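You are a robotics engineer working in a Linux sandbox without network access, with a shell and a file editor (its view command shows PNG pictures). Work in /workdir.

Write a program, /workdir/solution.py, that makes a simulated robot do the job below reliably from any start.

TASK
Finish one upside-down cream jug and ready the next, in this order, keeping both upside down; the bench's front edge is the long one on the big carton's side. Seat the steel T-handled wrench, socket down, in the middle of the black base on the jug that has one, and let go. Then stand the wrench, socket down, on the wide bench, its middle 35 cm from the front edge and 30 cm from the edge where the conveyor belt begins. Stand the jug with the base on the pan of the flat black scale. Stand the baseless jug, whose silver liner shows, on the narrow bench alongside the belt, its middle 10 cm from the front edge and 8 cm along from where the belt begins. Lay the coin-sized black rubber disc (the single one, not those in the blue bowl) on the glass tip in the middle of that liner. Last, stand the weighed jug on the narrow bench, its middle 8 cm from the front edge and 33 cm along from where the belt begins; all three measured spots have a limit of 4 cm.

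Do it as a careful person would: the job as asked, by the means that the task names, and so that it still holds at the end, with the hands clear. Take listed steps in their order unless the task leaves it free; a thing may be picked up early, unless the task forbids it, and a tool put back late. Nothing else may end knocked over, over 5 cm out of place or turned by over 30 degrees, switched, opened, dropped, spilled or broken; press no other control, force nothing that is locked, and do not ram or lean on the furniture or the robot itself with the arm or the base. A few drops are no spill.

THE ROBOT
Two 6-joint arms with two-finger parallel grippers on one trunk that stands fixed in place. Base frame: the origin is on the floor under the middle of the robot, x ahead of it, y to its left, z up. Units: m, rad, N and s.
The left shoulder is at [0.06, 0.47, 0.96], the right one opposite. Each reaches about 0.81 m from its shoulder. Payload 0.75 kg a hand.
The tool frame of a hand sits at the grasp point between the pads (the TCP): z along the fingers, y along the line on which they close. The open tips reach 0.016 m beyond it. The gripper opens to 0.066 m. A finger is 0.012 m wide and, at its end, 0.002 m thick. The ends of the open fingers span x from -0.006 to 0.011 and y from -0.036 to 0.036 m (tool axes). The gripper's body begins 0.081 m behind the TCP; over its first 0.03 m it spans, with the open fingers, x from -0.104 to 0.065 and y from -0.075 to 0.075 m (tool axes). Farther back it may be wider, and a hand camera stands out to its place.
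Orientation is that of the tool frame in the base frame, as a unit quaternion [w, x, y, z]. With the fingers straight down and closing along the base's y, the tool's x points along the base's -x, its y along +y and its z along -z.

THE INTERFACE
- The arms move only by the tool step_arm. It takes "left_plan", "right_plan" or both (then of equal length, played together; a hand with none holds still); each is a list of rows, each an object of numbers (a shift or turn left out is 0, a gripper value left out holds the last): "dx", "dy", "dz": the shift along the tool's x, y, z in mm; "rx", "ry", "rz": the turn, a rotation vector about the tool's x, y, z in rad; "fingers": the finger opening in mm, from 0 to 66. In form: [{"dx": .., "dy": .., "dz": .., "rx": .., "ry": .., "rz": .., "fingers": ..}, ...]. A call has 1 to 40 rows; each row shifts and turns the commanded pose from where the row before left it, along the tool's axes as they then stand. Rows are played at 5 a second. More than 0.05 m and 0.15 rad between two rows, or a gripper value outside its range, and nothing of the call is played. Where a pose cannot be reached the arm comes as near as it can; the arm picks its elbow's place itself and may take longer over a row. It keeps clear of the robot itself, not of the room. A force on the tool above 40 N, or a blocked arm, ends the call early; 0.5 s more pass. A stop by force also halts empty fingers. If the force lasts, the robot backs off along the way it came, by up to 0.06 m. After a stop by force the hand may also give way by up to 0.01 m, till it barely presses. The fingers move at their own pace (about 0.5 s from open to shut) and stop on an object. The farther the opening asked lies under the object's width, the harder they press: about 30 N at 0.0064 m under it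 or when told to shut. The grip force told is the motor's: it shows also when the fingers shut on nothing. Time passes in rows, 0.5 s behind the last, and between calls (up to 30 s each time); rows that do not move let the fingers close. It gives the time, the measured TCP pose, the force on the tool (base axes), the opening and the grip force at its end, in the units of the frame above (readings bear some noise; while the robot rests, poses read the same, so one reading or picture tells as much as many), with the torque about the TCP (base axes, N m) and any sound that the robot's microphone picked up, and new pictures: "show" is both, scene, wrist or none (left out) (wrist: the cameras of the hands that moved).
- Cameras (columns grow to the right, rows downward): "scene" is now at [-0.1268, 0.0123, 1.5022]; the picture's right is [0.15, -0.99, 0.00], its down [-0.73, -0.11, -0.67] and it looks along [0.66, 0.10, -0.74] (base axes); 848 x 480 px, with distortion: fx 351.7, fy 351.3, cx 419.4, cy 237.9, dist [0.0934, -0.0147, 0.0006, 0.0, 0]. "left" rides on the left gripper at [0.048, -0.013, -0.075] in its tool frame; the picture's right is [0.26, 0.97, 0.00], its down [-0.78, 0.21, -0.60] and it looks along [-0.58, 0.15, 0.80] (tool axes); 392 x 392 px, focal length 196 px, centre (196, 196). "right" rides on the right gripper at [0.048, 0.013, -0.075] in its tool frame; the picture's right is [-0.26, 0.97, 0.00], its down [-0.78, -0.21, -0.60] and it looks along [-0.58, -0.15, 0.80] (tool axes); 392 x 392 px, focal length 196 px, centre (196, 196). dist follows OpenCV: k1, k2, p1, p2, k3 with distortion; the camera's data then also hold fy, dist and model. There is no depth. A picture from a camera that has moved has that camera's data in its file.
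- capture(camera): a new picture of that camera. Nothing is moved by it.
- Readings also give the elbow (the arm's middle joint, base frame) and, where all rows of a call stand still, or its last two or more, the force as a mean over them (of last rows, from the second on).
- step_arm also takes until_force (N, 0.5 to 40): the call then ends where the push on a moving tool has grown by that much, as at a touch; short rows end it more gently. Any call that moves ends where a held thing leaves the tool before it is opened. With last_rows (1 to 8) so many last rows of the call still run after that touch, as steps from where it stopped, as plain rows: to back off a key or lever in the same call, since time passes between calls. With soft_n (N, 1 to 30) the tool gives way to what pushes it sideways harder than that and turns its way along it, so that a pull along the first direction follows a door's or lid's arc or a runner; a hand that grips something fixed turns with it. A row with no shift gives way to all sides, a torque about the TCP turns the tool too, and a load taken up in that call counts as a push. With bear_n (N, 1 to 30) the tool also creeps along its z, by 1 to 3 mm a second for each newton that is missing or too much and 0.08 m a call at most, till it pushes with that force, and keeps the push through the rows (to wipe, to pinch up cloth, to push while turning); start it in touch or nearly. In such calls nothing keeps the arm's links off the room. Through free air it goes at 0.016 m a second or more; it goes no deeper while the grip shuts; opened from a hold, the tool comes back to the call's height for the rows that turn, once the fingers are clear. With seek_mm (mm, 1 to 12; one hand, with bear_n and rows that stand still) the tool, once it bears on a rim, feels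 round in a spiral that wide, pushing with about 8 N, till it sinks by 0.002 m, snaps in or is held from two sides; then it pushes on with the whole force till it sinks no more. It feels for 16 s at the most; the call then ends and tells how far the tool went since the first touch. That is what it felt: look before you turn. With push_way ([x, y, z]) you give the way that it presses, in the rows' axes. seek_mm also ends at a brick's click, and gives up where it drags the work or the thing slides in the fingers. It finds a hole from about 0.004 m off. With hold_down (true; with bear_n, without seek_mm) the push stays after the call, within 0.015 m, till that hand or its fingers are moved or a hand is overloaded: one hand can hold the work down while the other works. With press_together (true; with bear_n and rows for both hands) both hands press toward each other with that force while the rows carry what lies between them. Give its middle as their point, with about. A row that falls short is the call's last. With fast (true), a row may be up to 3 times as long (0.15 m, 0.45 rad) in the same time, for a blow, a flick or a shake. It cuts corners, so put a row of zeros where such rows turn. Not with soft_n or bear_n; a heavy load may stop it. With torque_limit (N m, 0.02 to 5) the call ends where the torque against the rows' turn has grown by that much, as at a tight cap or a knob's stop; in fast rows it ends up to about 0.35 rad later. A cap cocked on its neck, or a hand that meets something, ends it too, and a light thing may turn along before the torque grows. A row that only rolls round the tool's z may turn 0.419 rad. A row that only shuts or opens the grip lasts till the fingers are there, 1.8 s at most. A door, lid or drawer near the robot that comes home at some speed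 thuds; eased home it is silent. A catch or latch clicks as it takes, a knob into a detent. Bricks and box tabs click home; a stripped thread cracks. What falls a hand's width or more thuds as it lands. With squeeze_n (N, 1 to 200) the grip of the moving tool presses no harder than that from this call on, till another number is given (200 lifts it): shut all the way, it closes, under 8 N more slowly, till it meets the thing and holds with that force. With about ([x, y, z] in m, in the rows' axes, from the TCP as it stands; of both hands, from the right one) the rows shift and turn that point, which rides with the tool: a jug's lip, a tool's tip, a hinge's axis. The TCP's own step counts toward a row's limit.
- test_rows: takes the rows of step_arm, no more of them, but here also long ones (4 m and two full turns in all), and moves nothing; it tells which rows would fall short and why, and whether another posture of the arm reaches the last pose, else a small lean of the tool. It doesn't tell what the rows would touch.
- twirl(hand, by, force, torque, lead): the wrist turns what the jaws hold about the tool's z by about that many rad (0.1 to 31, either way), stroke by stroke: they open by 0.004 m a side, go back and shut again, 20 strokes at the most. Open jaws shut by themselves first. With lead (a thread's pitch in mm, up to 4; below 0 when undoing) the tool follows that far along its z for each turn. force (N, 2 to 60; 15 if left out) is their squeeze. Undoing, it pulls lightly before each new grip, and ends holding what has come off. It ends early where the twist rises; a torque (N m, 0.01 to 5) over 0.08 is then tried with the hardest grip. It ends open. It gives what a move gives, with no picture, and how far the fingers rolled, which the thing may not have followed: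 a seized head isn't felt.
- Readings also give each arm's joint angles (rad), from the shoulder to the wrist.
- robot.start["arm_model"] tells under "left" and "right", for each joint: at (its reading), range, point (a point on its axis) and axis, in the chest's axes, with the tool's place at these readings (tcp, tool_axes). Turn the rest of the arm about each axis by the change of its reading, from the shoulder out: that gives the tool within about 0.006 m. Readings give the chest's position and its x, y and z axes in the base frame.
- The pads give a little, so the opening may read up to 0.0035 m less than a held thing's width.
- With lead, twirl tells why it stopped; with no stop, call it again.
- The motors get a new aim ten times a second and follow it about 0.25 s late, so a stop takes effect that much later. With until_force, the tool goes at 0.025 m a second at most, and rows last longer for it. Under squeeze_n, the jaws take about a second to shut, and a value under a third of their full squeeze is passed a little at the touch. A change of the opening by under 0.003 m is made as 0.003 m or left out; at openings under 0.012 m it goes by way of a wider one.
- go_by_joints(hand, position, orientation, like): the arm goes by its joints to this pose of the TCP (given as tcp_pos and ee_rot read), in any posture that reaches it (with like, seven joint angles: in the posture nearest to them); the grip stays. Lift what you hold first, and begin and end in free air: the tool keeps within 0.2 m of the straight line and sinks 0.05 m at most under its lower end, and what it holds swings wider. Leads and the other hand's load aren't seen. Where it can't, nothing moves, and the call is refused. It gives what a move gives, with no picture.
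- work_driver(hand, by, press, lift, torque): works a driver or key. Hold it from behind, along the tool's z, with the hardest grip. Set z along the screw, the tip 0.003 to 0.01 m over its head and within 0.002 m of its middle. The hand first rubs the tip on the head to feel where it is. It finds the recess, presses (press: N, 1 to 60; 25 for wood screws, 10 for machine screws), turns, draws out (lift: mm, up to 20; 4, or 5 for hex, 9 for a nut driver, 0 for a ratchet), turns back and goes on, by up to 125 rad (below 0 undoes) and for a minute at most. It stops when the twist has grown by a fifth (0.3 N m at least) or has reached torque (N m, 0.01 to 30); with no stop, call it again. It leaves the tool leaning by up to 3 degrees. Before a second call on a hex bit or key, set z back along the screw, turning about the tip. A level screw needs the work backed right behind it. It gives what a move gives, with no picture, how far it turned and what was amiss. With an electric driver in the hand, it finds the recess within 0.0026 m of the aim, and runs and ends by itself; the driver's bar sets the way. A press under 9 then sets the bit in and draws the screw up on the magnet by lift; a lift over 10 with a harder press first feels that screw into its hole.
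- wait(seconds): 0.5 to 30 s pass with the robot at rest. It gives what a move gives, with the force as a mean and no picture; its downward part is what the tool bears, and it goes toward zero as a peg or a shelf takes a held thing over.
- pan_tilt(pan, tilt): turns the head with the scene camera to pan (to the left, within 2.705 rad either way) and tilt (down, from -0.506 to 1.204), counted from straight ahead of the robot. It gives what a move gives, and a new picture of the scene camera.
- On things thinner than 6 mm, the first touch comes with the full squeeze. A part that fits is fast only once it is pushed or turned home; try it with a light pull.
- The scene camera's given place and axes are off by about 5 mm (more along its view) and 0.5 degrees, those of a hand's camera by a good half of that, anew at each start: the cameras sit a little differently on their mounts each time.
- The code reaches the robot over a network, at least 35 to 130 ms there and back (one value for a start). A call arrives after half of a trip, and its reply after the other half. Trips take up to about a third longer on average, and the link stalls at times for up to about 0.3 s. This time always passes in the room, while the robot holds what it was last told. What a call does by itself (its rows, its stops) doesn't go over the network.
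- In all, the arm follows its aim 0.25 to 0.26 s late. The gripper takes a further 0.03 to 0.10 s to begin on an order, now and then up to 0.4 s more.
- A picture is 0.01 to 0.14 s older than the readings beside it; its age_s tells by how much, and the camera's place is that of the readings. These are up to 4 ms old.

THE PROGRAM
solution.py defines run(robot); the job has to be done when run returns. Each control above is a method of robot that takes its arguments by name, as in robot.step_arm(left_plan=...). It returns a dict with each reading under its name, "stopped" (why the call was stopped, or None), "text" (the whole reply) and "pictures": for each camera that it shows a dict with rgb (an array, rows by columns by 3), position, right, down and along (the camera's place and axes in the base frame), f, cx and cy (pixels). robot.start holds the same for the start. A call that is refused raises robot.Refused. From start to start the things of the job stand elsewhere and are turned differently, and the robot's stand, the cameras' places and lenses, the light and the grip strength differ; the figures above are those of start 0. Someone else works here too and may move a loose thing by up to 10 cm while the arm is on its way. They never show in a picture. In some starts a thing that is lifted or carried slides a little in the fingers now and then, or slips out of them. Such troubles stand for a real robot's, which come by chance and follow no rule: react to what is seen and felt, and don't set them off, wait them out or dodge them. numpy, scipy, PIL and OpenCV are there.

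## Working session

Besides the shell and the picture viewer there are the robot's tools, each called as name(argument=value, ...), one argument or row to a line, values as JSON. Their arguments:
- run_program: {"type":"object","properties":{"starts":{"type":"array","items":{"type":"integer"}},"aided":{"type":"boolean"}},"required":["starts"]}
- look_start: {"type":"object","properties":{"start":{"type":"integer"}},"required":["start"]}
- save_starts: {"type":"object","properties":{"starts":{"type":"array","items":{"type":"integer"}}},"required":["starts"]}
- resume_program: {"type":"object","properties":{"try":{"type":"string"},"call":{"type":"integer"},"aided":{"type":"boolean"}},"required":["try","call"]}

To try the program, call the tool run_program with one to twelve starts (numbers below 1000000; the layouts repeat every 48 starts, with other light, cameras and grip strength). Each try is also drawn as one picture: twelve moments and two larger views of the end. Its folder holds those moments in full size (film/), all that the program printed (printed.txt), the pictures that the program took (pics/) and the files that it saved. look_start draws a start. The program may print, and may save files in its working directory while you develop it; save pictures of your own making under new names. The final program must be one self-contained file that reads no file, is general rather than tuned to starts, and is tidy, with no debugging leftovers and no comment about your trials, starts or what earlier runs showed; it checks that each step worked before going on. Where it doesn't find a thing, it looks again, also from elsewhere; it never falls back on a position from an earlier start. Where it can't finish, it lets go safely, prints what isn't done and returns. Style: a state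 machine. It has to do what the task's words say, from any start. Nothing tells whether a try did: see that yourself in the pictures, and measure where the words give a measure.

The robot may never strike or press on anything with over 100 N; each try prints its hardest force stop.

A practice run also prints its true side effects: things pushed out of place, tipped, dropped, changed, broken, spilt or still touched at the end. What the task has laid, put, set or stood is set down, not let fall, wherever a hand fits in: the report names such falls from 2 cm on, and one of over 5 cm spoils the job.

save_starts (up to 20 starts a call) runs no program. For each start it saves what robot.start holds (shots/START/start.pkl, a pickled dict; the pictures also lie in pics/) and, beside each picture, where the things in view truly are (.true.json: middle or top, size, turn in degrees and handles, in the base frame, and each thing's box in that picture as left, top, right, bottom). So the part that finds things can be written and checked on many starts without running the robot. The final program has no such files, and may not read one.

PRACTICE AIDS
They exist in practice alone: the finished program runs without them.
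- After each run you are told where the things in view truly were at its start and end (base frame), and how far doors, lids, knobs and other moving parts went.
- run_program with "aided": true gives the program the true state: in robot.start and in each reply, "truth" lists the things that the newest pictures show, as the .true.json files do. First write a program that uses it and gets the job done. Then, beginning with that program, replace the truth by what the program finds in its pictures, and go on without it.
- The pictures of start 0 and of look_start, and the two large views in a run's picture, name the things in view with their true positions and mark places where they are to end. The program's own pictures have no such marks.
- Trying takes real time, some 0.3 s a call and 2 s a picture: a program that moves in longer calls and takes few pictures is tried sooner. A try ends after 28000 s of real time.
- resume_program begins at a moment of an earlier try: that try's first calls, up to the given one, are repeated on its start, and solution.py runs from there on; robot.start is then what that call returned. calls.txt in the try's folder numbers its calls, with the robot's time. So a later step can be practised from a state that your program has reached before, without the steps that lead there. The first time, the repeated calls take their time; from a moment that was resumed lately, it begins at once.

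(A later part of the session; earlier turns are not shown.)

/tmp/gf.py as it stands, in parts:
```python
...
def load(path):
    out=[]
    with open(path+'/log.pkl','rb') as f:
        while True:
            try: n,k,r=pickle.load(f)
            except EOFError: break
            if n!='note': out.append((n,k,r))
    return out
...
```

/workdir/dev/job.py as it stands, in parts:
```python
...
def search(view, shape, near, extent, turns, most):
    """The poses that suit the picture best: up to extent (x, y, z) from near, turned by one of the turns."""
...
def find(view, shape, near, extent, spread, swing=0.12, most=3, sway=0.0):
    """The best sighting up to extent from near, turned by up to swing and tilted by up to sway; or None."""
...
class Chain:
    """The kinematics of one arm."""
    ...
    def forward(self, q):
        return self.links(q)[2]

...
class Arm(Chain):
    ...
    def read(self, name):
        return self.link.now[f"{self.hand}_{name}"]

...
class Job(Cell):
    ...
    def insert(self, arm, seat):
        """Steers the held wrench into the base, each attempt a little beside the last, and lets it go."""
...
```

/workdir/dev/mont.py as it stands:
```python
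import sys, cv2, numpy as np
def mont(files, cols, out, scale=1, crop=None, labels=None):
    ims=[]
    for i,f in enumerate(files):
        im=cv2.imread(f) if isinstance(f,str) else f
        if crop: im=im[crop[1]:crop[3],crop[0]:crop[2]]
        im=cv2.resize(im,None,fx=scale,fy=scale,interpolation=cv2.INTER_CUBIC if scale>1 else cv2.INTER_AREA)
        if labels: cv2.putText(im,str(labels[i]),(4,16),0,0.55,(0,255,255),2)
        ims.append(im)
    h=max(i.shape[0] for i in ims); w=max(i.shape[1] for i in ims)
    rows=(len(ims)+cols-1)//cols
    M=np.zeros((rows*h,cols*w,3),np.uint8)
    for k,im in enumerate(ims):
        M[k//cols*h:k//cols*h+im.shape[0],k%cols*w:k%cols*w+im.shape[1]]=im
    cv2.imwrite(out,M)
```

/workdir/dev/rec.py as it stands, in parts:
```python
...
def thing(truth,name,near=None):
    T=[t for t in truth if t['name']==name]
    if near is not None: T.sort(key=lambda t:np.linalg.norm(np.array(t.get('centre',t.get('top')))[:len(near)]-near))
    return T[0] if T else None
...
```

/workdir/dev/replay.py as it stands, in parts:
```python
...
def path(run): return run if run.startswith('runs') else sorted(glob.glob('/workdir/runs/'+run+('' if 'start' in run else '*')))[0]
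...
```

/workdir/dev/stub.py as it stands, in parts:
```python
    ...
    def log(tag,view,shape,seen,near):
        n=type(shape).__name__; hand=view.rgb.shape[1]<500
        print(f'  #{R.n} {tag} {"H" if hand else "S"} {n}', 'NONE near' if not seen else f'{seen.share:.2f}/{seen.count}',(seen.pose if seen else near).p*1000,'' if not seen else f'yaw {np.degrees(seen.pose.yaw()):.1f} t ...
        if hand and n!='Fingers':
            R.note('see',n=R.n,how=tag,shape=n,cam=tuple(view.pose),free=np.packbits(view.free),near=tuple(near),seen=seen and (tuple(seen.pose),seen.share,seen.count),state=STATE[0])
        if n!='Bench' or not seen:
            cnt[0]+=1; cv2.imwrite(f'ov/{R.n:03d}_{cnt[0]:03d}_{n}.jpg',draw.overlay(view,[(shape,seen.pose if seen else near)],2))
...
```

```bash
cd /workdir; grep -n "stand_wrench" -A24 runs/040_start55/out.txt | grep -v ' S ' | cut -c1-200 | head -32; cat > /tmp/tr.py <<'EOF'
import sys,pickle; sys.path.insert(0,'/workdir/dev')
from job import *; import rec
np.set_printoptions(suppress=True,precision=1,linewidth=220)
run,h,a,b=sys.argv[1],sys.argv[2],int(sys.argv[3]),int(sys.argv[4]); name=sys.argv[5] if len(sys.argv)>5 else 'socket wrench'
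f=open('/workdir/runs/'+run+'/log.pkl','rb'); n=-1; C=Chain(h)
while n<b:
    try: nm,k,r=pickle.load(f)
    except EOFError: break
    if nm=='note': continue
    n+=1
    if n>=a:
        q=np.delete(np.array(r[h+'_joint angles']),2); t=rec.thing(r.get('truth') or [],name) if r['pictures'] else None
        print(n,nm[:4],len(k.get(h+'_plan',[])),'t%.1f'%r['clock'],np.array(r[h+'_tcp_pos'])*1000,'up',C.forward(q).R[2].round(2).tolist(),'q',np.degrees(q).round().tolist(),'w%.1f'%(r[h+'_gripper_width']*1000),'F',r[h+'_wrist_force'],'STOP' if r.get('stopped') else '',(np.array(t['centre'])*1000,t['yaw'],t['tilt'],t['foot_top_z']) if t else '')
EOF
./py /tmp/tr.py 040_start55 left 84 112
```

```text
61:#61 stand_wrench t=114.0 socket w [ 379. -171. 1000.] y-146 t0 z0.964; based va [ 383. -148.  841.] y78 t0 z0.72; baseless [445.  74. 841.] y180 t0 z0.72; rubber t [ 380. -260.  724.] y-90 t0 z0.72
66-  #63-63 choose left z [0.5, -0.79, -0.36] p [ 345.9 -212.3 1029.3] q [ 70.5  46.3  48.1 -35.2  21.  -51.9] dyaw 30 q [ 18.6  50.6  94.8 -15.  -34.8 -80.9] cpu 0.1
67-  #65 find H WrenchedJug 0.63/168 [ 375.6 -169.3  723.5] yaw 85.8 tilt [ 0.4 -0. ] d [-14.8  10.1   3.5]
68-  #67 find H WrenchedJug 0.47/109 [ 383.  -181.3  719.4] yaw 85.4 tilt [-0.2 -0.1] d [ 7.2 -8.3 -4.8]
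69-  #63-74 take w 5.2 off [-7.7  0.9 -0.6] skew [-0.4 -0.1 -0.2] held-nominal [-0.5 -0.7 -0.3] cpu 3.1
70-  #77 held H Wrench 0.67/75 [ 376.7 -188.9  994. ] yaw 33.2 tilt [-5.3  2.6] d [-2.7 -6.4  0.7]
71-  #76-77 check_load w 4.8 socket w [ 377. -173. 1030.] y-143 t4 z0.987 cpu 3.3
72-  #78-79 by_joints [ 16.1  51.5  79.1 -32.6 -10.1 -66.7] [ 16.1  51.4  78.4 -32.6  -9.6 -67.1] t 163.5 cpu 0.0
73-  #80 STOP stretch 0.459 the left arm was stopped: stopped in row 8 (left hand): the force on the tool passed its limit at 40 N (the readings are from after the stop); the com
74-Trouble with the wrench: the left arm was stopped: stopped in row 8 (left hand): the force on the tool passed its limit at 40 N (the readings are from after the stop); the commanded pose is now the
75-  #82 held H Wrench 0.71/97 [664.  277.  770.5] yaw 21.2 tilt [-2.8  9.8] d [  8.7 -11.2  -8.2]
76-  #81-82 check_load w 4.8 socket w [666. 290. 808.] y-153 t9 z0.753 cpu 3.2
77-  #84 held H Wrench 0.65/89 [663.1 291.9 751.3] yaw 21.0 tilt [-2.9 10.4] d [13.   2.9 -1.2]
78-  #83-84 check_load w 4.8 socket w [666. 305. 788.] y-153 t10 z0.733 cpu 3.1
79-  #85-93 touch_down True lag [-0.2 -0.5  2.2] F [-13.9, 2.8, 7.7] cpu 0.0
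80:#97 stand_wrench t=191.2 socket w [642. 315. 764.] y-176 t16 z0.698; based va [ 382. -149.  841.] y80 t0 z0.72; baseless [445.  74. 841.] y180 t0 z0.72; rubber t [ 380. -260.  724.] y-90 t0 z0.72
81-  #98-99 by_joints [  0.6  11.5 105.4 -16.   20.1 -52.8] [  0.8  13.  106.3 -15.8  20.  -53.6] t 194.6 cpu 0.0
97-  #105 find H Wrench NONE near [ 517.9 -296.8  723.7] 
98-  #107 find H Wrench NONE near [ 498.5 -116.8  723.7] 
99-  #109 find H Wrench NONE near [ 497.4 -476.8  723.7] 
100-  #112 find H Wrench NONE near [556.8  94.6 719.4] 
101-  #114 find H Wrench 0.45/81 [686.4 388.7 723. ] yaw 83.1 tilt [-0.3  0.3] d [79.3 74.5  3.6]
102-Trouble while standing the wrench on the wide bench: the wrench is not to be found.
103-#114 let_go t=229.3 
104-  #116-117 by_joints [12.8 -0.5 80.4  1.7 83.7 -4.9] [12.8 -0.5 80.4  1.7 83.7 -4.9] t 234.6 cpu 0.0
105:#117 stand_wrench t=234.6 socket w [685. 381. 755.] y93 t90 z0.692; based va [ 382. -149.  841.] y80 t0 z0.72; baseless [445.  74. 841.] y180 t0 z0.72; rubber t [ 380. -260.  724.] y-90 t0 z0.72
112-  #121 find H BasedJug 0.90/94 [ 375.9 -172.   723.4] yaw 71.0 tilt [ 0.2 -0.3] d [ 0.1  0.1 -0.3]
113-  #121 rest H Wrench 0.38/109 [ 373.9 -173.2  970.3] yaw 84.3 tilt [ 7.7 -7.1] d [-7.7 -7.7  2. ]
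126-  #127 find H Wrench NONE near [ 517.5 -297.3  723.3] 
127-  #129 find H Wrench 0.46/35 [ 589.6 -189.   725.5] yaw 88.9 tilt [0.3 1. ] d [ 92.6 -72.1   2.2]
128-  #131 find H Wrench 0.79/79 [ 380.1 -624.7  716. ] yaw 14.4 tilt [-2.3  0. ] d [-116.8 -145.1   -7.3]
129-  #131-131 choose None cpu 0.1
84 step 1 t174.0 [637.  266.5 819.2] up [0.09, 0.92, -0.39] q [14.0, 44.0, 98.0, -31.0, -33.0, -76.0] w4.8 F [-1.8, -1.2, 2.1]  (array([666., 305., 788.]), -153.0, 10, [0.733, 0.844])
85 step 5 t178.7 [635.  268.5 806.1] up [0.08, 0.91, -0.4] q [14.0, 45.0, 99.0, -30.0, -33.0, -76.0] w4.8 F [-1.4, 1.2, 2.6]  
86 step 3 t179.9 [637.8 267.4 807.9] up [0.09, 0.92, -0.39] q [14.0, 46.0, 98.0, -30.0, -33.0, -76.0] w4.8 F [-14.6, 2.7, 4.2]  
87 step 1 t180.7 [637.7 267.3 804.8] up [0.09, 0.92, -0.39] q [14.0, 46.0, 98.0, -30.0, -33.0, -76.0] w4.8 F [-14.0, 1.9, 4.9]  
88 step 1 t181.4 [637.4 267.4 801.4] up [0.09, 0.92, -0.39] q [14.0, 47.0, 98.0, -30.0, -34.0, -77.0] w4.8 F [-13.4, 3.7, 6.3]  
89 step 1 t182.2 [637.7 267.8 798.7] up [0.09, 0.92, -0.39] q [14.0, 47.0, 97.0, -30.0, -34.0, -77.0] w4.8 F [-12.7, 3.6, 4.5]  
90 step 1 t183.0 [638.3 267.4 795.9] up [0.08, 0.92, -0.39] q [14.0, 47.0, 97.0, -30.0, -34.0, -77.0] w4.8 F [-11.9, 3.4, 5.4]  
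91 step 1 t183.8 [638.1 267.2 792.9] up [0.09, 0.92, -0.39] q [14.0, 48.0, 97.0, -30.0, -34.0, -78.0] w4.8 F [-12.8, 3.5, 5.9]  
92 step 1 t184.5 [638.5 267.1 792.4] up [0.09, 0.92, -0.39] q [14.0, 48.0, 97.0, -29.0, -35.0, -78.0] w4.8 F [-12.4, 2.3, 7.1]  
93 step 1 t185.3 [638.6 266.9 791.8] up [0.1, 0.92, -0.38] q [14.0, 48.0, 97.0, -29.0, -35.0, -79.0] w4.8 F [-13.9, 2.8, 7.7]  
94 step 1 t186.1 [640.4 266.7 793.5] up [0.1, 0.92, -0.38] q [14.0, 48.0, 96.0, -29.0, -35.0, -79.0] w4.8 F [-6.4, 3.2, -6.1]  
95 step 6 t188.0 [642.6 264.6 796.9] up [0.11, 0.92, -0.37] q [14.0, 48.0, 96.0, -29.0, -35.0, -79.0] w40.0 F [-3.1, 0.6, -7.1]  
96 step 6 t189.8 [629.8 274.9 810. ] up [0.12, 0.93, -0.36] q [13.0, 45.0, 101.0, -29.0, -38.0, -80.0] w40.3 F [14.8, -4.1, -15.5]  
97 step 4 t191.2 [595.7 294.5 821.5] up [0.11, 0.92, -0.37] q [12.0, 39.0, 111.0, -29.0, -41.0, -81.0] w40.3 F [14.0, -4.7, -13.6]  
98 step 7 t193.2 [622.6 396.6 900.3] up [-0.05, 0.84, -0.54] q [6.0, 24.0, 108.0, -24.0, -10.0, -66.0] w65.9 F [0.0, 0.2, -10.5]  
99 go_b 0 t194.6 [578.8 481.  942.6] up [-0.18, 0.64, -0.75] q [1.0, 13.0, 106.0, -16.0, 20.0, -54.0] w65.9 F [1.8, -0.8, -9.5]  
100 step 17 t198.6 [ 280.4  518.3 1145.5] up [-0.08, -0.02, -1.0] q [-14.0, -26.0, 98.0, 2.0, 103.0, -15.0] w65.9 F [3.6, -0.2, -6.2]  
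101 pan_ 0 t199.6 [ 279.8  518.3 1146. ] up [-0.08, -0.02, -1.0] q [-14.0, -26.0, 98.0, 2.0, 103.0, -15.0] w65.9 F [3.7, 0.4, -5.8]  (array([685., 381., 755.]), 93.0, 90, [0.692, 0.818])
102 pan_ 0 t202.3 [ 279.8  518.1 1146.9] up [-0.08, -0.02, -1.0] q [-14.0, -26.0, 98.0, 2.0, 103.0, -15.0] w65.9 F [5.2, 0.3, -4.4]  (array([685., 381., 755.]), 93.0, 90, [0.692, 0.818])
103 pan_ 0 t204.9 [ 279.7  518.2 1147.4] up [-0.09, -0.02, -1.0] q [-14.0, -26.0, 98.0, 2.0, 103.0, -15.0] w65.9 F [5.3, 0.7, -3.1]  (array([685., 381., 755.]), 93.0, 90, [0.692, 0.818])
104 step 0 t209.0 [ 279.4  518.4 1148. ] up [-0.09, -0.02, -1.0] q [-14.0, -26.0, 98.0, 2.0, 103.0, -15.0] w65.9 F [3.9, 0.9, -1.4]  
105 step 0 t209.8 [ 279.3  518.4 1148.1] up [-0.09, -0.02, -1.0] q [-14.0, -26.0, 98.0, 2.0, 103.0, -15.0] w65.9 F [5.3, 1.1, -0.6]  (array([685., 381., 755.]), 93.0, 90, [0.692, 0.818])
106 step 0 t212.6 [ 279.2  518.3 1148.5] up [-0.09, -0.02, -1.0] q [-15.0, -26.0, 98.0, 2.0, 103.0, -15.0] w65.9 F [4.1, 0.5, -0.2]  
107 step 0 t213.4 [ 279.3  518.2 1148.6] up [-0.09, -0.02, -1.0] q [-15.0, -26.0, 98.0, 2.0, 103.0, -15.0] w65.9 F [4.4, 1.1, 0.3]  (array([685., 381., 755.]), 93.0, 90, [0.692, 0.818])
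108 step 0 t217.6 [ 279.   518.2 1148.9] up [-0.09, -0.02, -1.0] q [-15.0, -26.0, 98.0, 3.0, 103.0, -15.0] w65.9 F [4.7, 1.1, -0.1]  
109 step 0 t218.3 [ 279.   518.2 1149. ] up [-0.09, -0.02, -1.0] q [-15.0, -26.0, 98.0, 3.0, 103.0, -15.0] w65.9 F [4.3, 0.8, 1.5]  (array([685., 381., 755.]), 93.0, 90, [0.692, 0.818])
110 step 0 t220.9 [ 278.8  518.4 1149.3] up [-0.09, -0.02, -1.0] q [-15.0, -26.0, 98.0, 3.0, 103.0, -15.0] w65.9 F [4.2, 0.6, 0.8]  
111 step 16 t224.7 [ 431.1  166.3 1071.7] up [-0.27, -0.06, -0.96] q [41.0, 13.0, 72.0, -3.0, 79.0, 23.0] w65.9 F [-11.4, 12.0, -7.2]  
112 step 1 t225.5 [ 431.2  166.1 1071.8] up [-0.27, -0.06, -0.96] q [41.0, 13.0, 72.0, -3.0, 79.0, 23.0] w65.9 F [-10.8, 10.0, -5.9]  (array([685., 381., 755.]), 93.0, 90, [0.692, 0.818])
```

```bash
cd /workdir; cat > /tmp/dep.py <<'EOF'
import sys,re,glob,os,pickle; sys.path.insert(0,'/workdir/dev')
from job import *
np.set_printoptions(suppress=True,precision=1,linewidth=220)
rows=[]
for d in sorted(glob.glob('/workdir/runs/03[5689]_start*')+glob.glob('/workdir/runs/04*_start*')):
    T=open(d+'/out.txt').read(); i=T.find('stand_wrench t=')
    if i<0: continue
    T=T[i:]
    z=np.array(eval(re.search(r'choose left z (\[.*?\])',T)[1]))
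    t=re.search(r'#\d+-(\d+) take w (\S+) off \[(.*?)\]',T); F=re.findall(r'find H WrenchedJug (\S+)/(\d+) \[.*?\] yaw (\S+) .* d \[(.*?)\]',T[:t.start()])
    h=re.search(r'held H Wrench (\S+)/\d+ .* d \[(.*?)\]',T[t.start():]); c=re.search(r'check_load w (\S+) socket w .*? t(\d+)',T[t.start():])
    dd=np.array(h[2].split(),float); d2=np.array(F[-1][3].split(),float)
    rows.append((float(t[2]),f'{os.path.basename(d):13} w {t[2]:>4} -> {c[1]:>4} t{c[2]:>2} held {h[1]} deeper {-dd@z:5.1f}  meas {F[-2][0]} {F[-1][0]} yaw {F[-2][2]} {F[-1][2]} d2 {d2} z {z.tolist()}'))
for r in sorted(rows): print(r[1])
EOF
./py /tmp/dep.py
```

```text
039_start56   w  5.2 ->  4.9 t15 held 0.45 deeper -37.7  meas 0.74 0.60 yaw 82.5 81.9 d2 [  6.4 -11.2  -4.1] z [0.5, -0.79, -0.36]
039_start74   w  5.2 ->  5.2 t 4 held 0.64 deeper  -2.7  meas 0.67 0.55 yaw 80.0 79.2 d2 [ 6.2 -6.9 -3.6] z [0.62, -0.69, -0.36]
040_start55   w  5.2 ->  4.8 t 4 held 0.67 deeper  -3.5  meas 0.63 0.47 yaw 85.8 85.4 d2 [ 7.2 -8.3 -4.8] z [0.5, -0.79, -0.36]
038_start25   w  5.3 ->  5.3 t 6 held 0.66 deeper  -4.5  meas 0.68 0.54 yaw 82.8 82.4 d2 [ 4.2 -9.1 -3.7] z [0.52, -0.77, -0.36]
036_start14   w  5.5 ->  5.5 t 5 held 0.64 deeper -11.3  meas 0.74 0.49 yaw 86.6 86.3 d2 [-3.5 -8.  -5.2] z [0.54, -0.76, -0.36]
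040_start70   w  5.5 ->  5.5 t 2 held 0.51 deeper -19.5  meas 0.70 0.54 yaw 80.3 79.9 d2 [ 6.2 -5.3 -4.2] z [0.51, -0.78, -0.36]
040_start63   w  5.6 ->  5.6 t 3 held 0.64 deeper   1.1  meas 0.62 0.52 yaw 76.1 75.8 d2 [ 6.9 -6.4 -5.1] z [0.61, -0.7, -0.36]
035_start13   w  5.8 ->  5.8 t 2 held 0.66 deeper  -2.2  meas 0.67 0.55 yaw 79.8 79.5 d2 [ 4.1 -5.1 -5.1] z [0.51, -0.78, -0.36]
036_start17   w  5.8 ->  5.8 t 4 held 0.62 deeper  -4.0  meas 0.63 0.61 yaw 83.4 83.5 d2 [ 1.3 -6.  -4.6] z [0.61, -0.7, -0.36]
039_start49   w  5.8 ->  5.8 t 2 held 0.57 deeper  -3.1  meas 0.64 0.54 yaw 80.7 80.4 d2 [ 1.  -8.3 -3.8] z [0.64, -0.68, -0.36]
038_start22   w  5.9 ->  5.9 t 3 held 0.64 deeper -10.1  meas 0.70 0.63 yaw 81.8 81.6 d2 [-9.  -9.1 -7. ] z [0.49, -0.79, -0.36]
036_start8    w  6.0 ->  6.0 t11 held 0.43 deeper   7.4  meas 0.72 0.57 yaw 81.6 81.2 d2 [  5.2 -10.1  -5.2] z [0.52, -0.77, -0.36]
040_start56   w  6.1 ->  6.1 t 3 held 0.70 deeper  -1.0  meas 0.72 0.63 yaw 78.5 78.3 d2 [ 3.  -6.6 -3.6] z [0.49, -0.79, -0.36]
035_start7    w  6.5 ->  6.5 t11 held 0.64 deeper -17.5  meas 0.73 0.62 yaw 80.5 80.6 d2 [ 4.6 -7.5 -4.2] z [0.53, -0.77, -0.36]
040_start106  w  6.6 ->  6.6 t 3 held 0.58 deeper -10.3  meas 0.68 0.52 yaw 82.9 82.7 d2 [-1.6  0.5 -0.6] z [0.51, -0.78, -0.36]
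039_start58   w  6.8 ->  6.8 t 2 held 0.67 deeper  -7.5  meas 0.55 0.55 yaw 79.6 79.5 d2 [-1.5 -2.3 -0.2] z [0.49, -0.79, -0.36]
035_start18   w  7.0 ->  7.0 t 2 held 0.67 deeper  -9.1  meas 0.70 0.61 yaw 80.0 79.6 d2 [-1.3 -0.3 -1. ] z [0.54, -0.76, -0.36]
036_start19   w  7.0 ->  7.0 t 4 held 0.69 deeper -17.9  meas 0.74 0.61 yaw 74.5 73.5 d2 [ 7.6 -1.4  0.5] z [0.64, -0.68, -0.36]
038_start24   w  7.0 ->  7.0 t 3 held 0.61 deeper -13.9  meas 0.65 0.57 yaw 79.3 79.5 d2 [ 1.3 -1.4 -0.4] z [0.53, -0.77, -0.36]
038_start27   w  7.0 ->  7.2 t 4 held 0.65 deeper -11.9  meas 0.69 0.55 yaw 78.5 78.6 d2 [ 2.2  0.6 -1.6] z [0.52, -0.77, -0.36]
035_start26   w  7.2 ->  7.2 t19 held 0.42 deeper -25.2  meas 0.62 0.65 yaw 79.0 78.7 d2 [0.3 1.2 0.2] z [0.58, -0.67, -0.45]
035_start9    w  7.2 ->  7.2 t 1 held 0.71 deeper  -0.5  meas 0.71 0.63 yaw 74.9 75.8 d2 [ 3.5  0.7 -4.3] z [0.5, -0.74, -0.45]
036_start11   w  7.2 ->  7.2 t 3 held 0.63 deeper  -7.3  meas 0.60 0.60 yaw 80.3 80.2 d2 [-0.6  0.8 -0.3] z [0.62, -0.69, -0.36]
039_start61   w  7.2 ->  7.2 t 6 held 0.64 deeper  -8.5  meas 0.68 0.54 yaw 85.0 85.1 d2 [-1.7  1.3 -1.9] z [0.52, -0.77, -0.36]
035_start3    w  7.3 ->  7.3 t 3 held 0.62 deeper  -3.2  meas 0.63 0.56 yaw 77.0 78.3 d2 [-6.8 -5.2  2.1] z [0.51, -0.73, -0.45]
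038_start29   w  7.3 ->  7.3 t 4 held 0.61 deeper  -5.3  meas 0.65 0.57 yaw 81.8 82.3 d2 [-2.3  0.6 -0.9] z [0.62, -0.7, -0.36]
039_start66   w  7.3 ->  7.3 t 2 held 0.69 deeper -11.4  meas 0.66 0.50 yaw 81.4 81.3 d2 [-2.   0.6 -0.4] z [0.54, -0.76, -0.36]
040_start51   w  7.3 ->  7.3 t 1 held 0.63 deeper  -5.5  meas 0.68 0.58 yaw 81.7 81.5 d2 [-3.3 -0.9 -1.5] z [0.62, -0.7, -0.36]
038_start20   w  7.4 ->  7.4 t20 held 0.40 deeper -38.6  meas 0.66 0.49 yaw 81.2 81.0 d2 [-3.3 -7.6  0.6] z [0.4, -0.84, -0.36]
038_start23   w  7.4 ->  7.4 t 3 held 0.64 deeper -17.0  meas 0.61 0.56 yaw 77.9 77.9 d2 [ 0.4  1.  -1.3] z [0.63, -0.69, -0.36]
040_start108  w  7.4 ->  7.4 t 2 held 0.64 deeper  -6.0  meas 0.65 0.63 yaw 80.0 80.7 d2 [-3.3 -1.2  0.4] z [0.48, -0.8, -0.36]
038_start28   w  7.5 ->  7.5 t 2 held 0.64 deeper  -5.0  meas 0.74 0.59 yaw 82.1 82.0 d2 [-0.7  0.2 -3.4] z [0.62, -0.7, -0.36]
040_start61   w  7.6 ->  7.6 t 3 held 0.70 deeper -14.3  meas 0.70 0.57 yaw 80.2 80.0 d2 [-0.6 -0.  -3.1] z [0.52, -0.77, -0.36]
036_start16   w  7.7 ->  7.7 t 3 held 0.63 deeper  -5.9  meas 0.67 0.56 yaw 79.9 79.2 d2 [-2.4  1.6 -0.3] z [0.62, -0.7, -0.36]
039_start60   w  7.7 ->  7.7 t 2 held 0.65 deeper  -6.4  meas 0.70 0.66 yaw 79.7 80.0 d2 [-13.3  -6.2   5.8] z [0.39, -0.85, -0.36]
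040_start57   w  7.7 ->  7.7 t 5 held 0.59 deeper -13.9  meas 0.67 0.55 yaw 75.8 76.0 d2 [ 1.9  0.8 -1.2] z [0.64, -0.68, -0.36]
039_start67   w  7.8 ->  7.8 t 1 held 0.68 deeper  -2.2  meas 0.66 0.62 yaw 67.1 67.5 d2 [  0.    5.2 -11.5] z [0.53, -0.77, -0.36]
040_start48   w  7.9 ->  7.9 t 3 held 0.56 deeper  -5.6  meas 0.62 0.59 yaw 79.4 78.8 d2 [-12.9  -4.9   6.1] z [0.38, -0.85, -0.36]
038_start21   w  8.2 ->  8.2 t 1 held 0.76 deeper  -7.7  meas 0.64 0.50 yaw 70.7 70.7 d2 [-1.1 -6.7 -5. ] z [0.61, -0.7, -0.36]
039_start68   w  8.2 ->  8.0 t 4 held 0.70 deeper  -7.5  meas 0.66 0.65 yaw 81.2 82.0 d2 [-5.8 -4.2  2.9] z [0.39, -0.85, -0.36]
039_start54   w  8.3 ->  8.3 t 4 held 0.61 deeper -10.2  meas 0.57 0.48 yaw 80.7 80.4 d2 [-10.6  -1.5  -1.1] z [0.49, -0.79, -0.36]
039_start62   w  8.3 ->  8.0 t 2 held 0.62 deeper  -5.4  meas 0.71 0.61 yaw 74.9 74.5 d2 [ 0.1  0.5 -0.6] z [0.63, -0.69, -0.36]
039_start50   w 10.2 ->  8.1 t 6 held 0.67 deeper  -6.3  meas 0.68 0.58 yaw 77.8 77.9 d2 [-12.6  -3.    7.4] z [0.37, -0.86, -0.36]
040_start50   w 10.5 -> 10.5 t 8 held 0.71 deeper  -8.7  meas 0.68 0.60 yaw 78.5 78.9 d2 [-13.   -2.7   7.8] z [0.37, -0.86, -0.36]
040_start53   w 10.6 -> 10.6 t10 held 0.59 deeper  -1.4  meas 0.77 0.67 yaw 71.5 71.5 d2 [-1.7 -5.  -0.7] z [0.51, -0.78, -0.36]
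```

```bash
cd /workdir; grep -n "stand_wrench" -A16 runs/040_start50/out.txt | grep -v ' S ' | cut -c1-200 | head -10; ./py /tmp/tr.py 040_start50 left 52 67; cat dev/mo.py
```

```text
46:#46 stand_wrench t=104.2 socket w [ 428. -122. 1000.] y-146 t0 z0.964; based va [433. -98. 841.] y78 t0 z0.72; baseless [560. 133. 841.] y-1 t0 z0.72; rubber t [ 430. -210.  724.] y-90 t0 z0.72
51-  #48-48 choose left z [0.37, -0.86, -0.36] p [ 480.3 -101.4 1029.2] q [49.1 38.9 61.6 55.2 19.9 33.1] dyaw 60 q [  6.7  53.9  86.6   0.3 -29.2  92.9] cpu 0.1
52-  #49-50 by_joints [ 47.5   7.4 109.7 -31.5 -11.8 112.7] [ 47.4   6.1 109.5 -32.5 -11.5 113.3] t 121.2 cpu 0.0
53-  #52 find H WrenchedJug 0.68/200 [451.1 -93.3 702.8] yaw 78.5 tilt [ 5.8 -3.9] d [  1.3  10.8 -19. ]
54-  #53-54 by_joints [49.3 23.1 84.9 40.8 10.8 41.6] [49.6 22.  85.3 40.4 10.7 42.4] t 129.4 cpu 0.0
55-  #56 find H WrenchedJug 0.60/167 [ 410.6 -133.7  717.7] yaw 78.9 tilt [-0.9  1. ] d [-13.   -2.7   7.8]
56-  #48-61 take w 10.5 off [-18.4  -1.6  -2.3] skew [ 3.3  1.6 -5.9] held-nominal [0.2 0.6 0.2] cpu 3.1
57-  #64 held H Wrench 0.71/145 [ 428.5 -127.   979.5] yaw 40.9 tilt [ 7.6 -2.4] d [11.4 -3.7 -3.7]
58-  #63-64 check_load w 10.5 socket w [ 432. -128. 1023.] y-139 t8 z0.972 cpu 3.5
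59-  #67 STOP stretch 0.537 the left arm was stopped: stopped in row 22 (left hand): the held thing left the tool; the commanded pose is now the measured one
52 step 1 t123.4 [ 372.1    7.  1044.5] up [0.04, -0.97, -0.24] q [52.0, 10.0, 111.0, -35.0, -20.0, 123.0] w66.0 F [-1.5, 0.3, 4.7]  (array([ 428., -122., 1000.]), -146.0, 0, [0.964, 1.036])
53 step 4 t127.6 [ 422.5    5.7 1043.1] up [-0.05, -0.96, -0.28] q [51.0, 14.0, 103.0, -13.0, -11.0, 99.0] w66.0 F [-9.7, 13.2, -1.6]  
54 go_b 0 t129.4 [ 451.8  -27.8 1041.9] up [-0.07, -0.9, -0.43] q [50.0, 22.0, 85.0, 40.0, 11.0, 42.0] w66.0 F [-14.2, 11.6, -0.1]  
55 step 4 t130.8 [ 451.6  -48.9 1039.2] up [-0.05, -0.91, -0.42] q [49.0, 26.0, 80.0, 55.0, 17.0, 26.0] w66.0 F [-14.5, 11.5, 1.1]  
56 step 1 t131.6 [ 451.7  -49.1 1039.1] up [-0.05, -0.91, -0.42] q [49.0, 26.0, 80.0, 56.0, 17.0, 26.0] w66.0 F [-14.9, 11.3, 0.2]  (array([ 428., -122., 1000.]), -146.0, 0, [0.964, 1.036])
57 step 3 t133.2 [ 445.8  -68.5 1040.3] up [-0.05, -0.91, -0.41] q [51.0, 28.0, 76.0, 47.0, 15.0, 36.0] w39.9 F [-11.6, 13.0, 0.2]  
58 step 6 t135.1 [ 456.7  -95.3 1027.9] up [-0.05, -0.91, -0.42] q [52.0, 34.0, 67.0, 38.0, 17.0, 45.0] w39.9 F [-11.6, 14.1, 1.6]  
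59 step 3 t136.3 [ 461.  -101.6 1025.8] up [-0.06, -0.91, -0.42] q [52.0, 36.0, 65.0, 36.0, 17.0, 47.0] w39.9 F [-15.9, 18.3, -0.8]  
60 step 1 t137.1 [ 461.1 -101.8 1025.8] up [-0.06, -0.91, -0.42] q [52.0, 36.0, 65.0, 37.0, 17.0, 46.0] w39.9 F [-3.8, 3.1, -2.6]  
61 step 6 t139.1 [ 461.1 -101.7 1025.4] up [-0.07, -0.91, -0.42] q [52.0, 36.0, 65.0, 36.0, 17.0, 47.0] w10.5 F [-4.7, 5.5, -0.1]  
62 step 7 t141.1 [ 461.6 -105.3 1048.9] up [-0.08, -0.9, -0.43] q [52.0, 36.0, 60.0, 28.0, 22.0, 54.0] w10.5 F [1.6, -3.2, -15.1]  
63 step 1 t141.8 [ 462.1 -104.7 1049.3] up [-0.08, -0.9, -0.43] q [52.0, 36.0, 60.0, 28.0, 22.0, 54.0] w10.5 F [9.2, -9.5, -5.9]  
64 step 1 t142.6 [ 462.1 -104.6 1049.4] up [-0.09, -0.9, -0.43] q [52.0, 36.0, 60.0, 28.0, 22.0, 54.0] w10.5 F [10.0, -12.1, -5.7]  (array([ 432., -128., 1023.]), -139.0, 8, [0.972, 1.075])
65 step 4 t147.5 [ 463.3 -104.1 1058. ] up [-0.09, -0.9, -0.43] q [52.0, 36.0, 58.0, 24.0, 24.0, 57.0] w10.5 F [2.2, -2.1, -17.2]  
66 step 1 t148.4 [ 463.3 -103.9 1057.8] up [-0.09, -0.9, -0.43] q [52.0, 36.0, 58.0, 24.0, 23.0, 57.0] w10.5 F [18.8, -19.9, -1.2]  
67 step 22 t154.1 [ 746.1  315.2 1016.6] up [-0.04, -0.92, -0.39] q [11.0, 37.0, 67.0, 27.0, 10.0, 59.0] w0.0 F [3.9, -0.4, 1.6] STOP 
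import sys,glob,cv2; sys.path.insert(0,'/workdir/dev')
from mont import mont
cols,scale=int(sys.argv[1]),float(sys.argv[2]); ims=[]
for a in sys.argv[3:]:
    if 'start' in a: run=a; continue
    n=''.join(c for c in a if c.isdigit()); sh=a[len(n):]
    f=sorted(glob.glob(f'/workdir/runs/{run}/ov/{int(n):03d}_*{sh}*.jpg'))[-1]
    ims.append(cv2.imread(f))
h=min(i.shape[0] for i in ims); ims=[i[:h] for i in ims]
import numpy as np
while len(ims)%cols: ims.append(ims[0]*0)
im=np.vstack([np.hstack(ims[i:i+cols]) for i in range(0,len(ims),cols)])
cv2.imwrite('/workdir/view/a.png',cv2.resize(im,None,fx=scale,fy=scale,interpolation=cv2.INTER_AREA))
```

```bash
cd /workdir; ./py dev/mo.py 3 0.65 040_start50 52 56 64 040_start55 65 67 77
```

```text
(no output)
```

View /workdir/view/a.png

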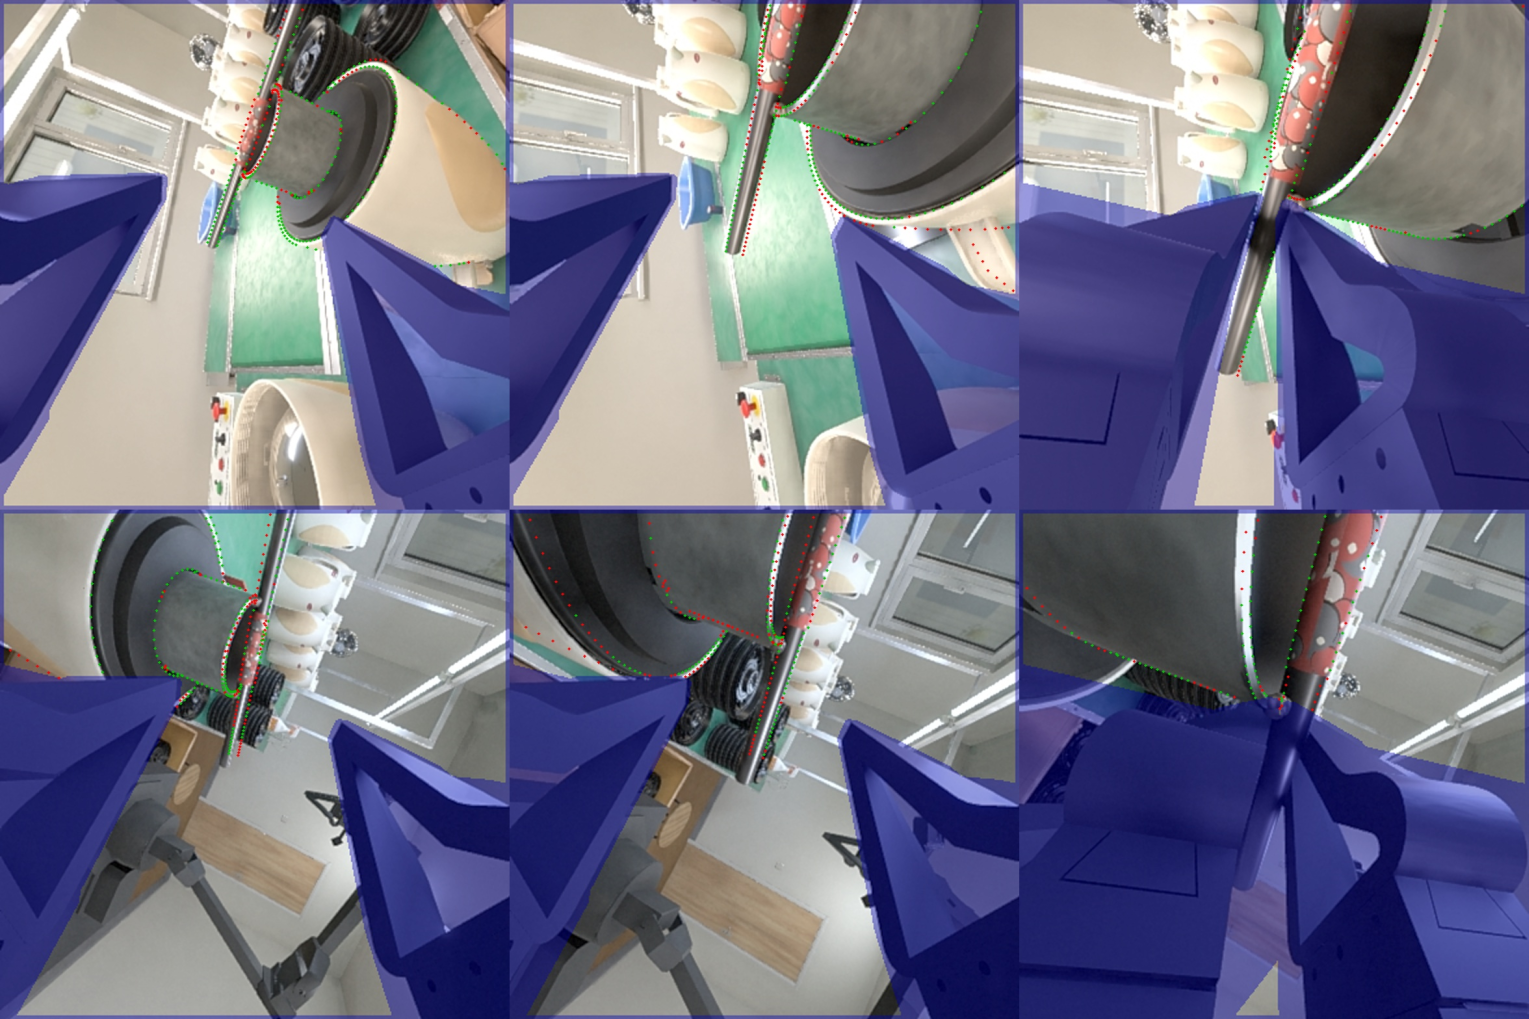

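```bash
cd /workdir; cat dev/seen.py dev/replay.py; sed -n 95,204p src/p2*.py
```

```text
import sys,glob; sys.path.insert(0,'/workdir/dev')
from job import *; import rec, draw; from mont import mont
np.set_printoptions(linewidth=200,suppress=True,precision=1)
def sights(run,shape=None):
    L=rec.load('/workdir/runs/'+run,notes=True); calls=[x for x in L if x[0]!='note']; out=[]
    for n,k,r in L:
        if n=='note' and k['tag']=='see' and (shape is None or k['shape'] in shape):
            r=calls[k['n']][2]; h=[c for c in r['pictures'] if c!='scene'][0]
            k=dict(k,run=run,hand=h,pic=r['pictures'][h],truth=r.get('truth'),reply=r); out.append(k)
    return out
def view_of(k):
    v=View(k['pic'],Pose(*k['cam'])); v.free=np.unpackbits(k['free'])[:392*392].reshape(392,392); return v
def pose_of(k): return Pose(*(k['seen'][0] if k['seen'] else k['near']))
def crop(v,things,point,half,k=4,g=.7):
    im=draw.overlay(v,things,k,g); c=((v.project(point)+.5)*k).astype(int); h=half*k
    return np.pad(im,((h,h),(h,h),(0,0)))[max(c[1],0):max(c[1],0)+2*h,max(c[0],0):max(c[0],0)+2*h].copy()
import sys,glob,os,importlib.util; sys.path.insert(0,'/workdir/dev')
import rec, numpy as np
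np.set_printoptions(linewidth=200,suppress=True,precision=3)
class End(BaseException): pass
class Fake:
    class Refused(Exception): pass
    def __init__(s,L,stop): s.L=L; s.n=0; s.start=L[0][2]; s.stop=stop
    def __getattr__(s,name):
        def call(**kw):
            if s.n>=min(s.stop,len(s.L)-1): raise End
            if name=='go_by_joints' and (s.L[s.n+1][0]!=name or np.abs(np.subtract(kw['position'],s.L[s.n+1][1]['position'])).max()>1e-6): raise s.Refused('replayed')
            s.n+=1; assert s.L[s.n][0]==name,(s.n,name,s.L[s.n][0]); return s.L[s.n][2]
        return call
def path(run): return run if run.startswith('runs') else sorted(glob.glob('/workdir/runs/'+run+('' if 'start' in run else '*')))[0]
def module(run,own=True):
    f=path(run)+'/job.py' if own else '/workdir/dev/job.py'
    sp=importlib.util.spec_from_file_location('jobm',f); m=importlib.util.module_from_spec(sp); sp.loader.exec_module(m); return m
def replay(run,stop,m=None,hook=None):
    m=m or module(run); L=rec.load(path(run)); F=Fake(L,stop); J=m.Job(F)
    if hook: hook(m,J,F)
    try: J.run()
    except End: pass
    return m,J,F
        peaks = np.where((here >= after) & (here > before) & seen[:, 4:] & seen[:, :-4], np.maximum(here, 0), 0)
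        best = np.argmax(np.sqrt(peaks) * (1 - 0.5 * (offsets / reach) ** 2), 1)
        a, b, c, peak = (part[np.arange(len(pixels)), best] for part in (before, here, after, peaks))
        between = np.clip(0.25 * (a - c) / np.minimum(a - 2 * b + c, -1e-6), -0.5, 0.5)
        return offsets[best] + between, np.clip(peak / 0.04 - 0.5, 0, 1) * self.sees(pixels)


def step_of(change, contrast):
    """The size of a change of colour, counted with its sign where a kind of contrast is expected."""
    signed, size = np.einsum("...i,...i", change, contrast), np.sqrt(np.einsum("...i,...i", change, change))
    return np.where(contrast.any(-1), signed, 0.5 * size)


class Sighting(NamedTuple):
    pose: Pose
    share: float    # of the outline in view that lies on edges
    count: int      # points of the outline that lie on edges

    def merit(self):
        """Points on edges count for a sighting, the other points in view against it."""
        return self.count * (1.6 - 0.6 / max(self.share, 0.01))

    def or_better(self, *others):
        """This sighting, unless one of the others is clearly better."""
        best = max(others, key=Sighting.merit)
        return best if best.merit() > self.merit() + max(0.08 * self.merit(), 2) else self


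def leading(scored, count):
    return [item for _, item in sorted(scored, key=lambda pair: -pair[0])[:count]]


def fit(view, shape, pose, spread, expected=None, reaches=(6, 4, 2.5, 2, 1.5)):
    """Moves the pose till the outline lies on the picture's edges.

    spread: how far it may lie from the expected pose, as shifts of the shape's top and as turns."""
    expected, spread, top = expected or pose, np.array(spread, float), shape.top * UP
    for reach in reaches:
        rows = shape.outline(pose.local(view.pose.p))
        pixels, normals = view.lay(rows, pose)
        offsets, trust = view.edges(pixels, normals, rows[:, 9:], reach)
        targets = pixels + normals * offsets[:, None]
        for _ in range(3):
            points, pivot = pose.put(rows[:, :3]), pose.put(top)
            pixels = view.project(points)
            miss = ((targets - pixels) * normals).sum(1)
            pull = np.stack([((view.project(points + 1e-5 * e) - pixels) * normals).sum(1) * 1e5 for e in np.eye(3)], 1)
            J = np.hstack([pull, np.cross(points - pivot, pull)]) * spread
            weight = trust / (1 + (miss / max(0.5, reach / 4)) ** 2)
            off = np.r_[pivot - expected.put(top), turn_of(pose.R @ expected.R.T)] / spread
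            step = spread * np.linalg.solve(J.T @ (J * weight[:, None]) + np.eye(6), J.T @ (weight * miss) - off)
            pose = pose.turned(step[3:], pivot).shifted(step[:3])
    count = int(((trust > 0.5) & (np.abs(miss) < 0.9)).sum())
    return Sighting(pose, count / max(view.sees(pixels).sum(), 1), count)


def search(view, shape, near, extent, turns, most):
    """The poses that suit the picture best: up to extent (x, y, z) from near, turned by one of the turns."""
    step = 2.5 * length(near.put(shape.top * UP) - view.pose.p) / view.focal[0]
    tiles = np.ceil(np.array(extent[:2]) / 0.04).astype(int)
    half = np.r_[extent[:2] / tiles, extent[2]]
    counts = (half / [step, step, 2 * step] + 0.5).astype(int)
    shifts = grid(*[np.arange(-n, n + 1) * h / max(n, 1) for h, n in zip(half, counts)])
    rough = []
    for middle in grid(*[h * np.arange(1 - n, n, 2) for h, n in zip(half, (*tiles, 1))]):
        pose = near.shifted(middle)
        scores = view.match(shape.outline(pose.local(view.pose.p), turning_part=False), pose, shifts)
        rough.append((scores.max(), pose, scores))
    found, is_round = [], len(shape.round_outline(AHEAD + UP)) > 0
    for best, pose, scores in sorted(rough, key=lambda tile: -tile[0])[:2 * most if is_round else None]:
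        good = np.argsort(-scores)[:12 if is_round else None]
        for angle in turns:
            turned = pose @ upright(np.zeros(3), angle)
            rows = shape.outline(turned.local(view.pose.p), round_part=False)
            total = scores[good] + view.match(rows, turned, shifts[good])
            found.append((total.max(), turned.shifted(shifts[good[total.argmax()]])))
    poses = []
    for pose in leading(found, None):
        if len(poses) < most and all(length(pose.p - other.p) > 3 * step or abs(wrap(pose.yaw() - other.yaw())) > 0.5
                                     for other in poses):
            poses.append(pose)
    return poses


def find(view, shape, near, extent, spread, swing=0.12, most=3, sway=0.0):
    """The best sighting up to extent from near, turned by up to swing and tilted by up to sway; or None."""
    swing, found = min(swing, shape.symmetry / 2), []
    turns = np.linspace(-swing, swing, 2 * int(swing / (0.04 if swing < 0.5 else 0.09)) + 1)
    for tilt in grid([0, -sway, sway], [0, -sway, sway], [0])[:9 if sway else 1]:
        for pose in search(view, shape, near.turned(tilt, near.put(shape.top * UP)), np.array(extent), turns, most):
            seen = fit(view, shape, pose, spread, Pose(np.r_[pose.p[:2], near.p[2]], pose.R))
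            if (seen.share >= shape.least_share and seen.count >= shape.least_count
                    and (extent[0] < 0.02 or shape.has_colour(view, seen.pose))):
                found.append(seen)
        if any(seen.share > 0.8 for seen in found):
            break
    return max(found, key=Sighting.merit, default=None)


def refit(view, shape, seen, guesses, shifts, spread, reaches):
    """The sighting, or a clearly better one that starts from a shifted guess, or from a turn about its axis."""
    tried = []
    for pose in guesses:
        scores = view.match(shape.outline(pose.local(view.pose.p), turning_part=False), pose, shifts)
        tried.append((scores.max(), pose.shifted(shifts[scores.argmax()])))
    seen = seen.or_better(*[fit(view, shape, pose, spread, reaches=reaches) for pose in leading(tried, 8)])
    spun = [seen.pose @ upright(np.zeros(3), by) for by in np.linspace(-0.24, 0.24, 8)] if shape.symmetry else []
    return seen.or_better(seen, *[fit(view, shape, pose, spread, reaches=(3, 2, 1.5)) for pose in spun])
```

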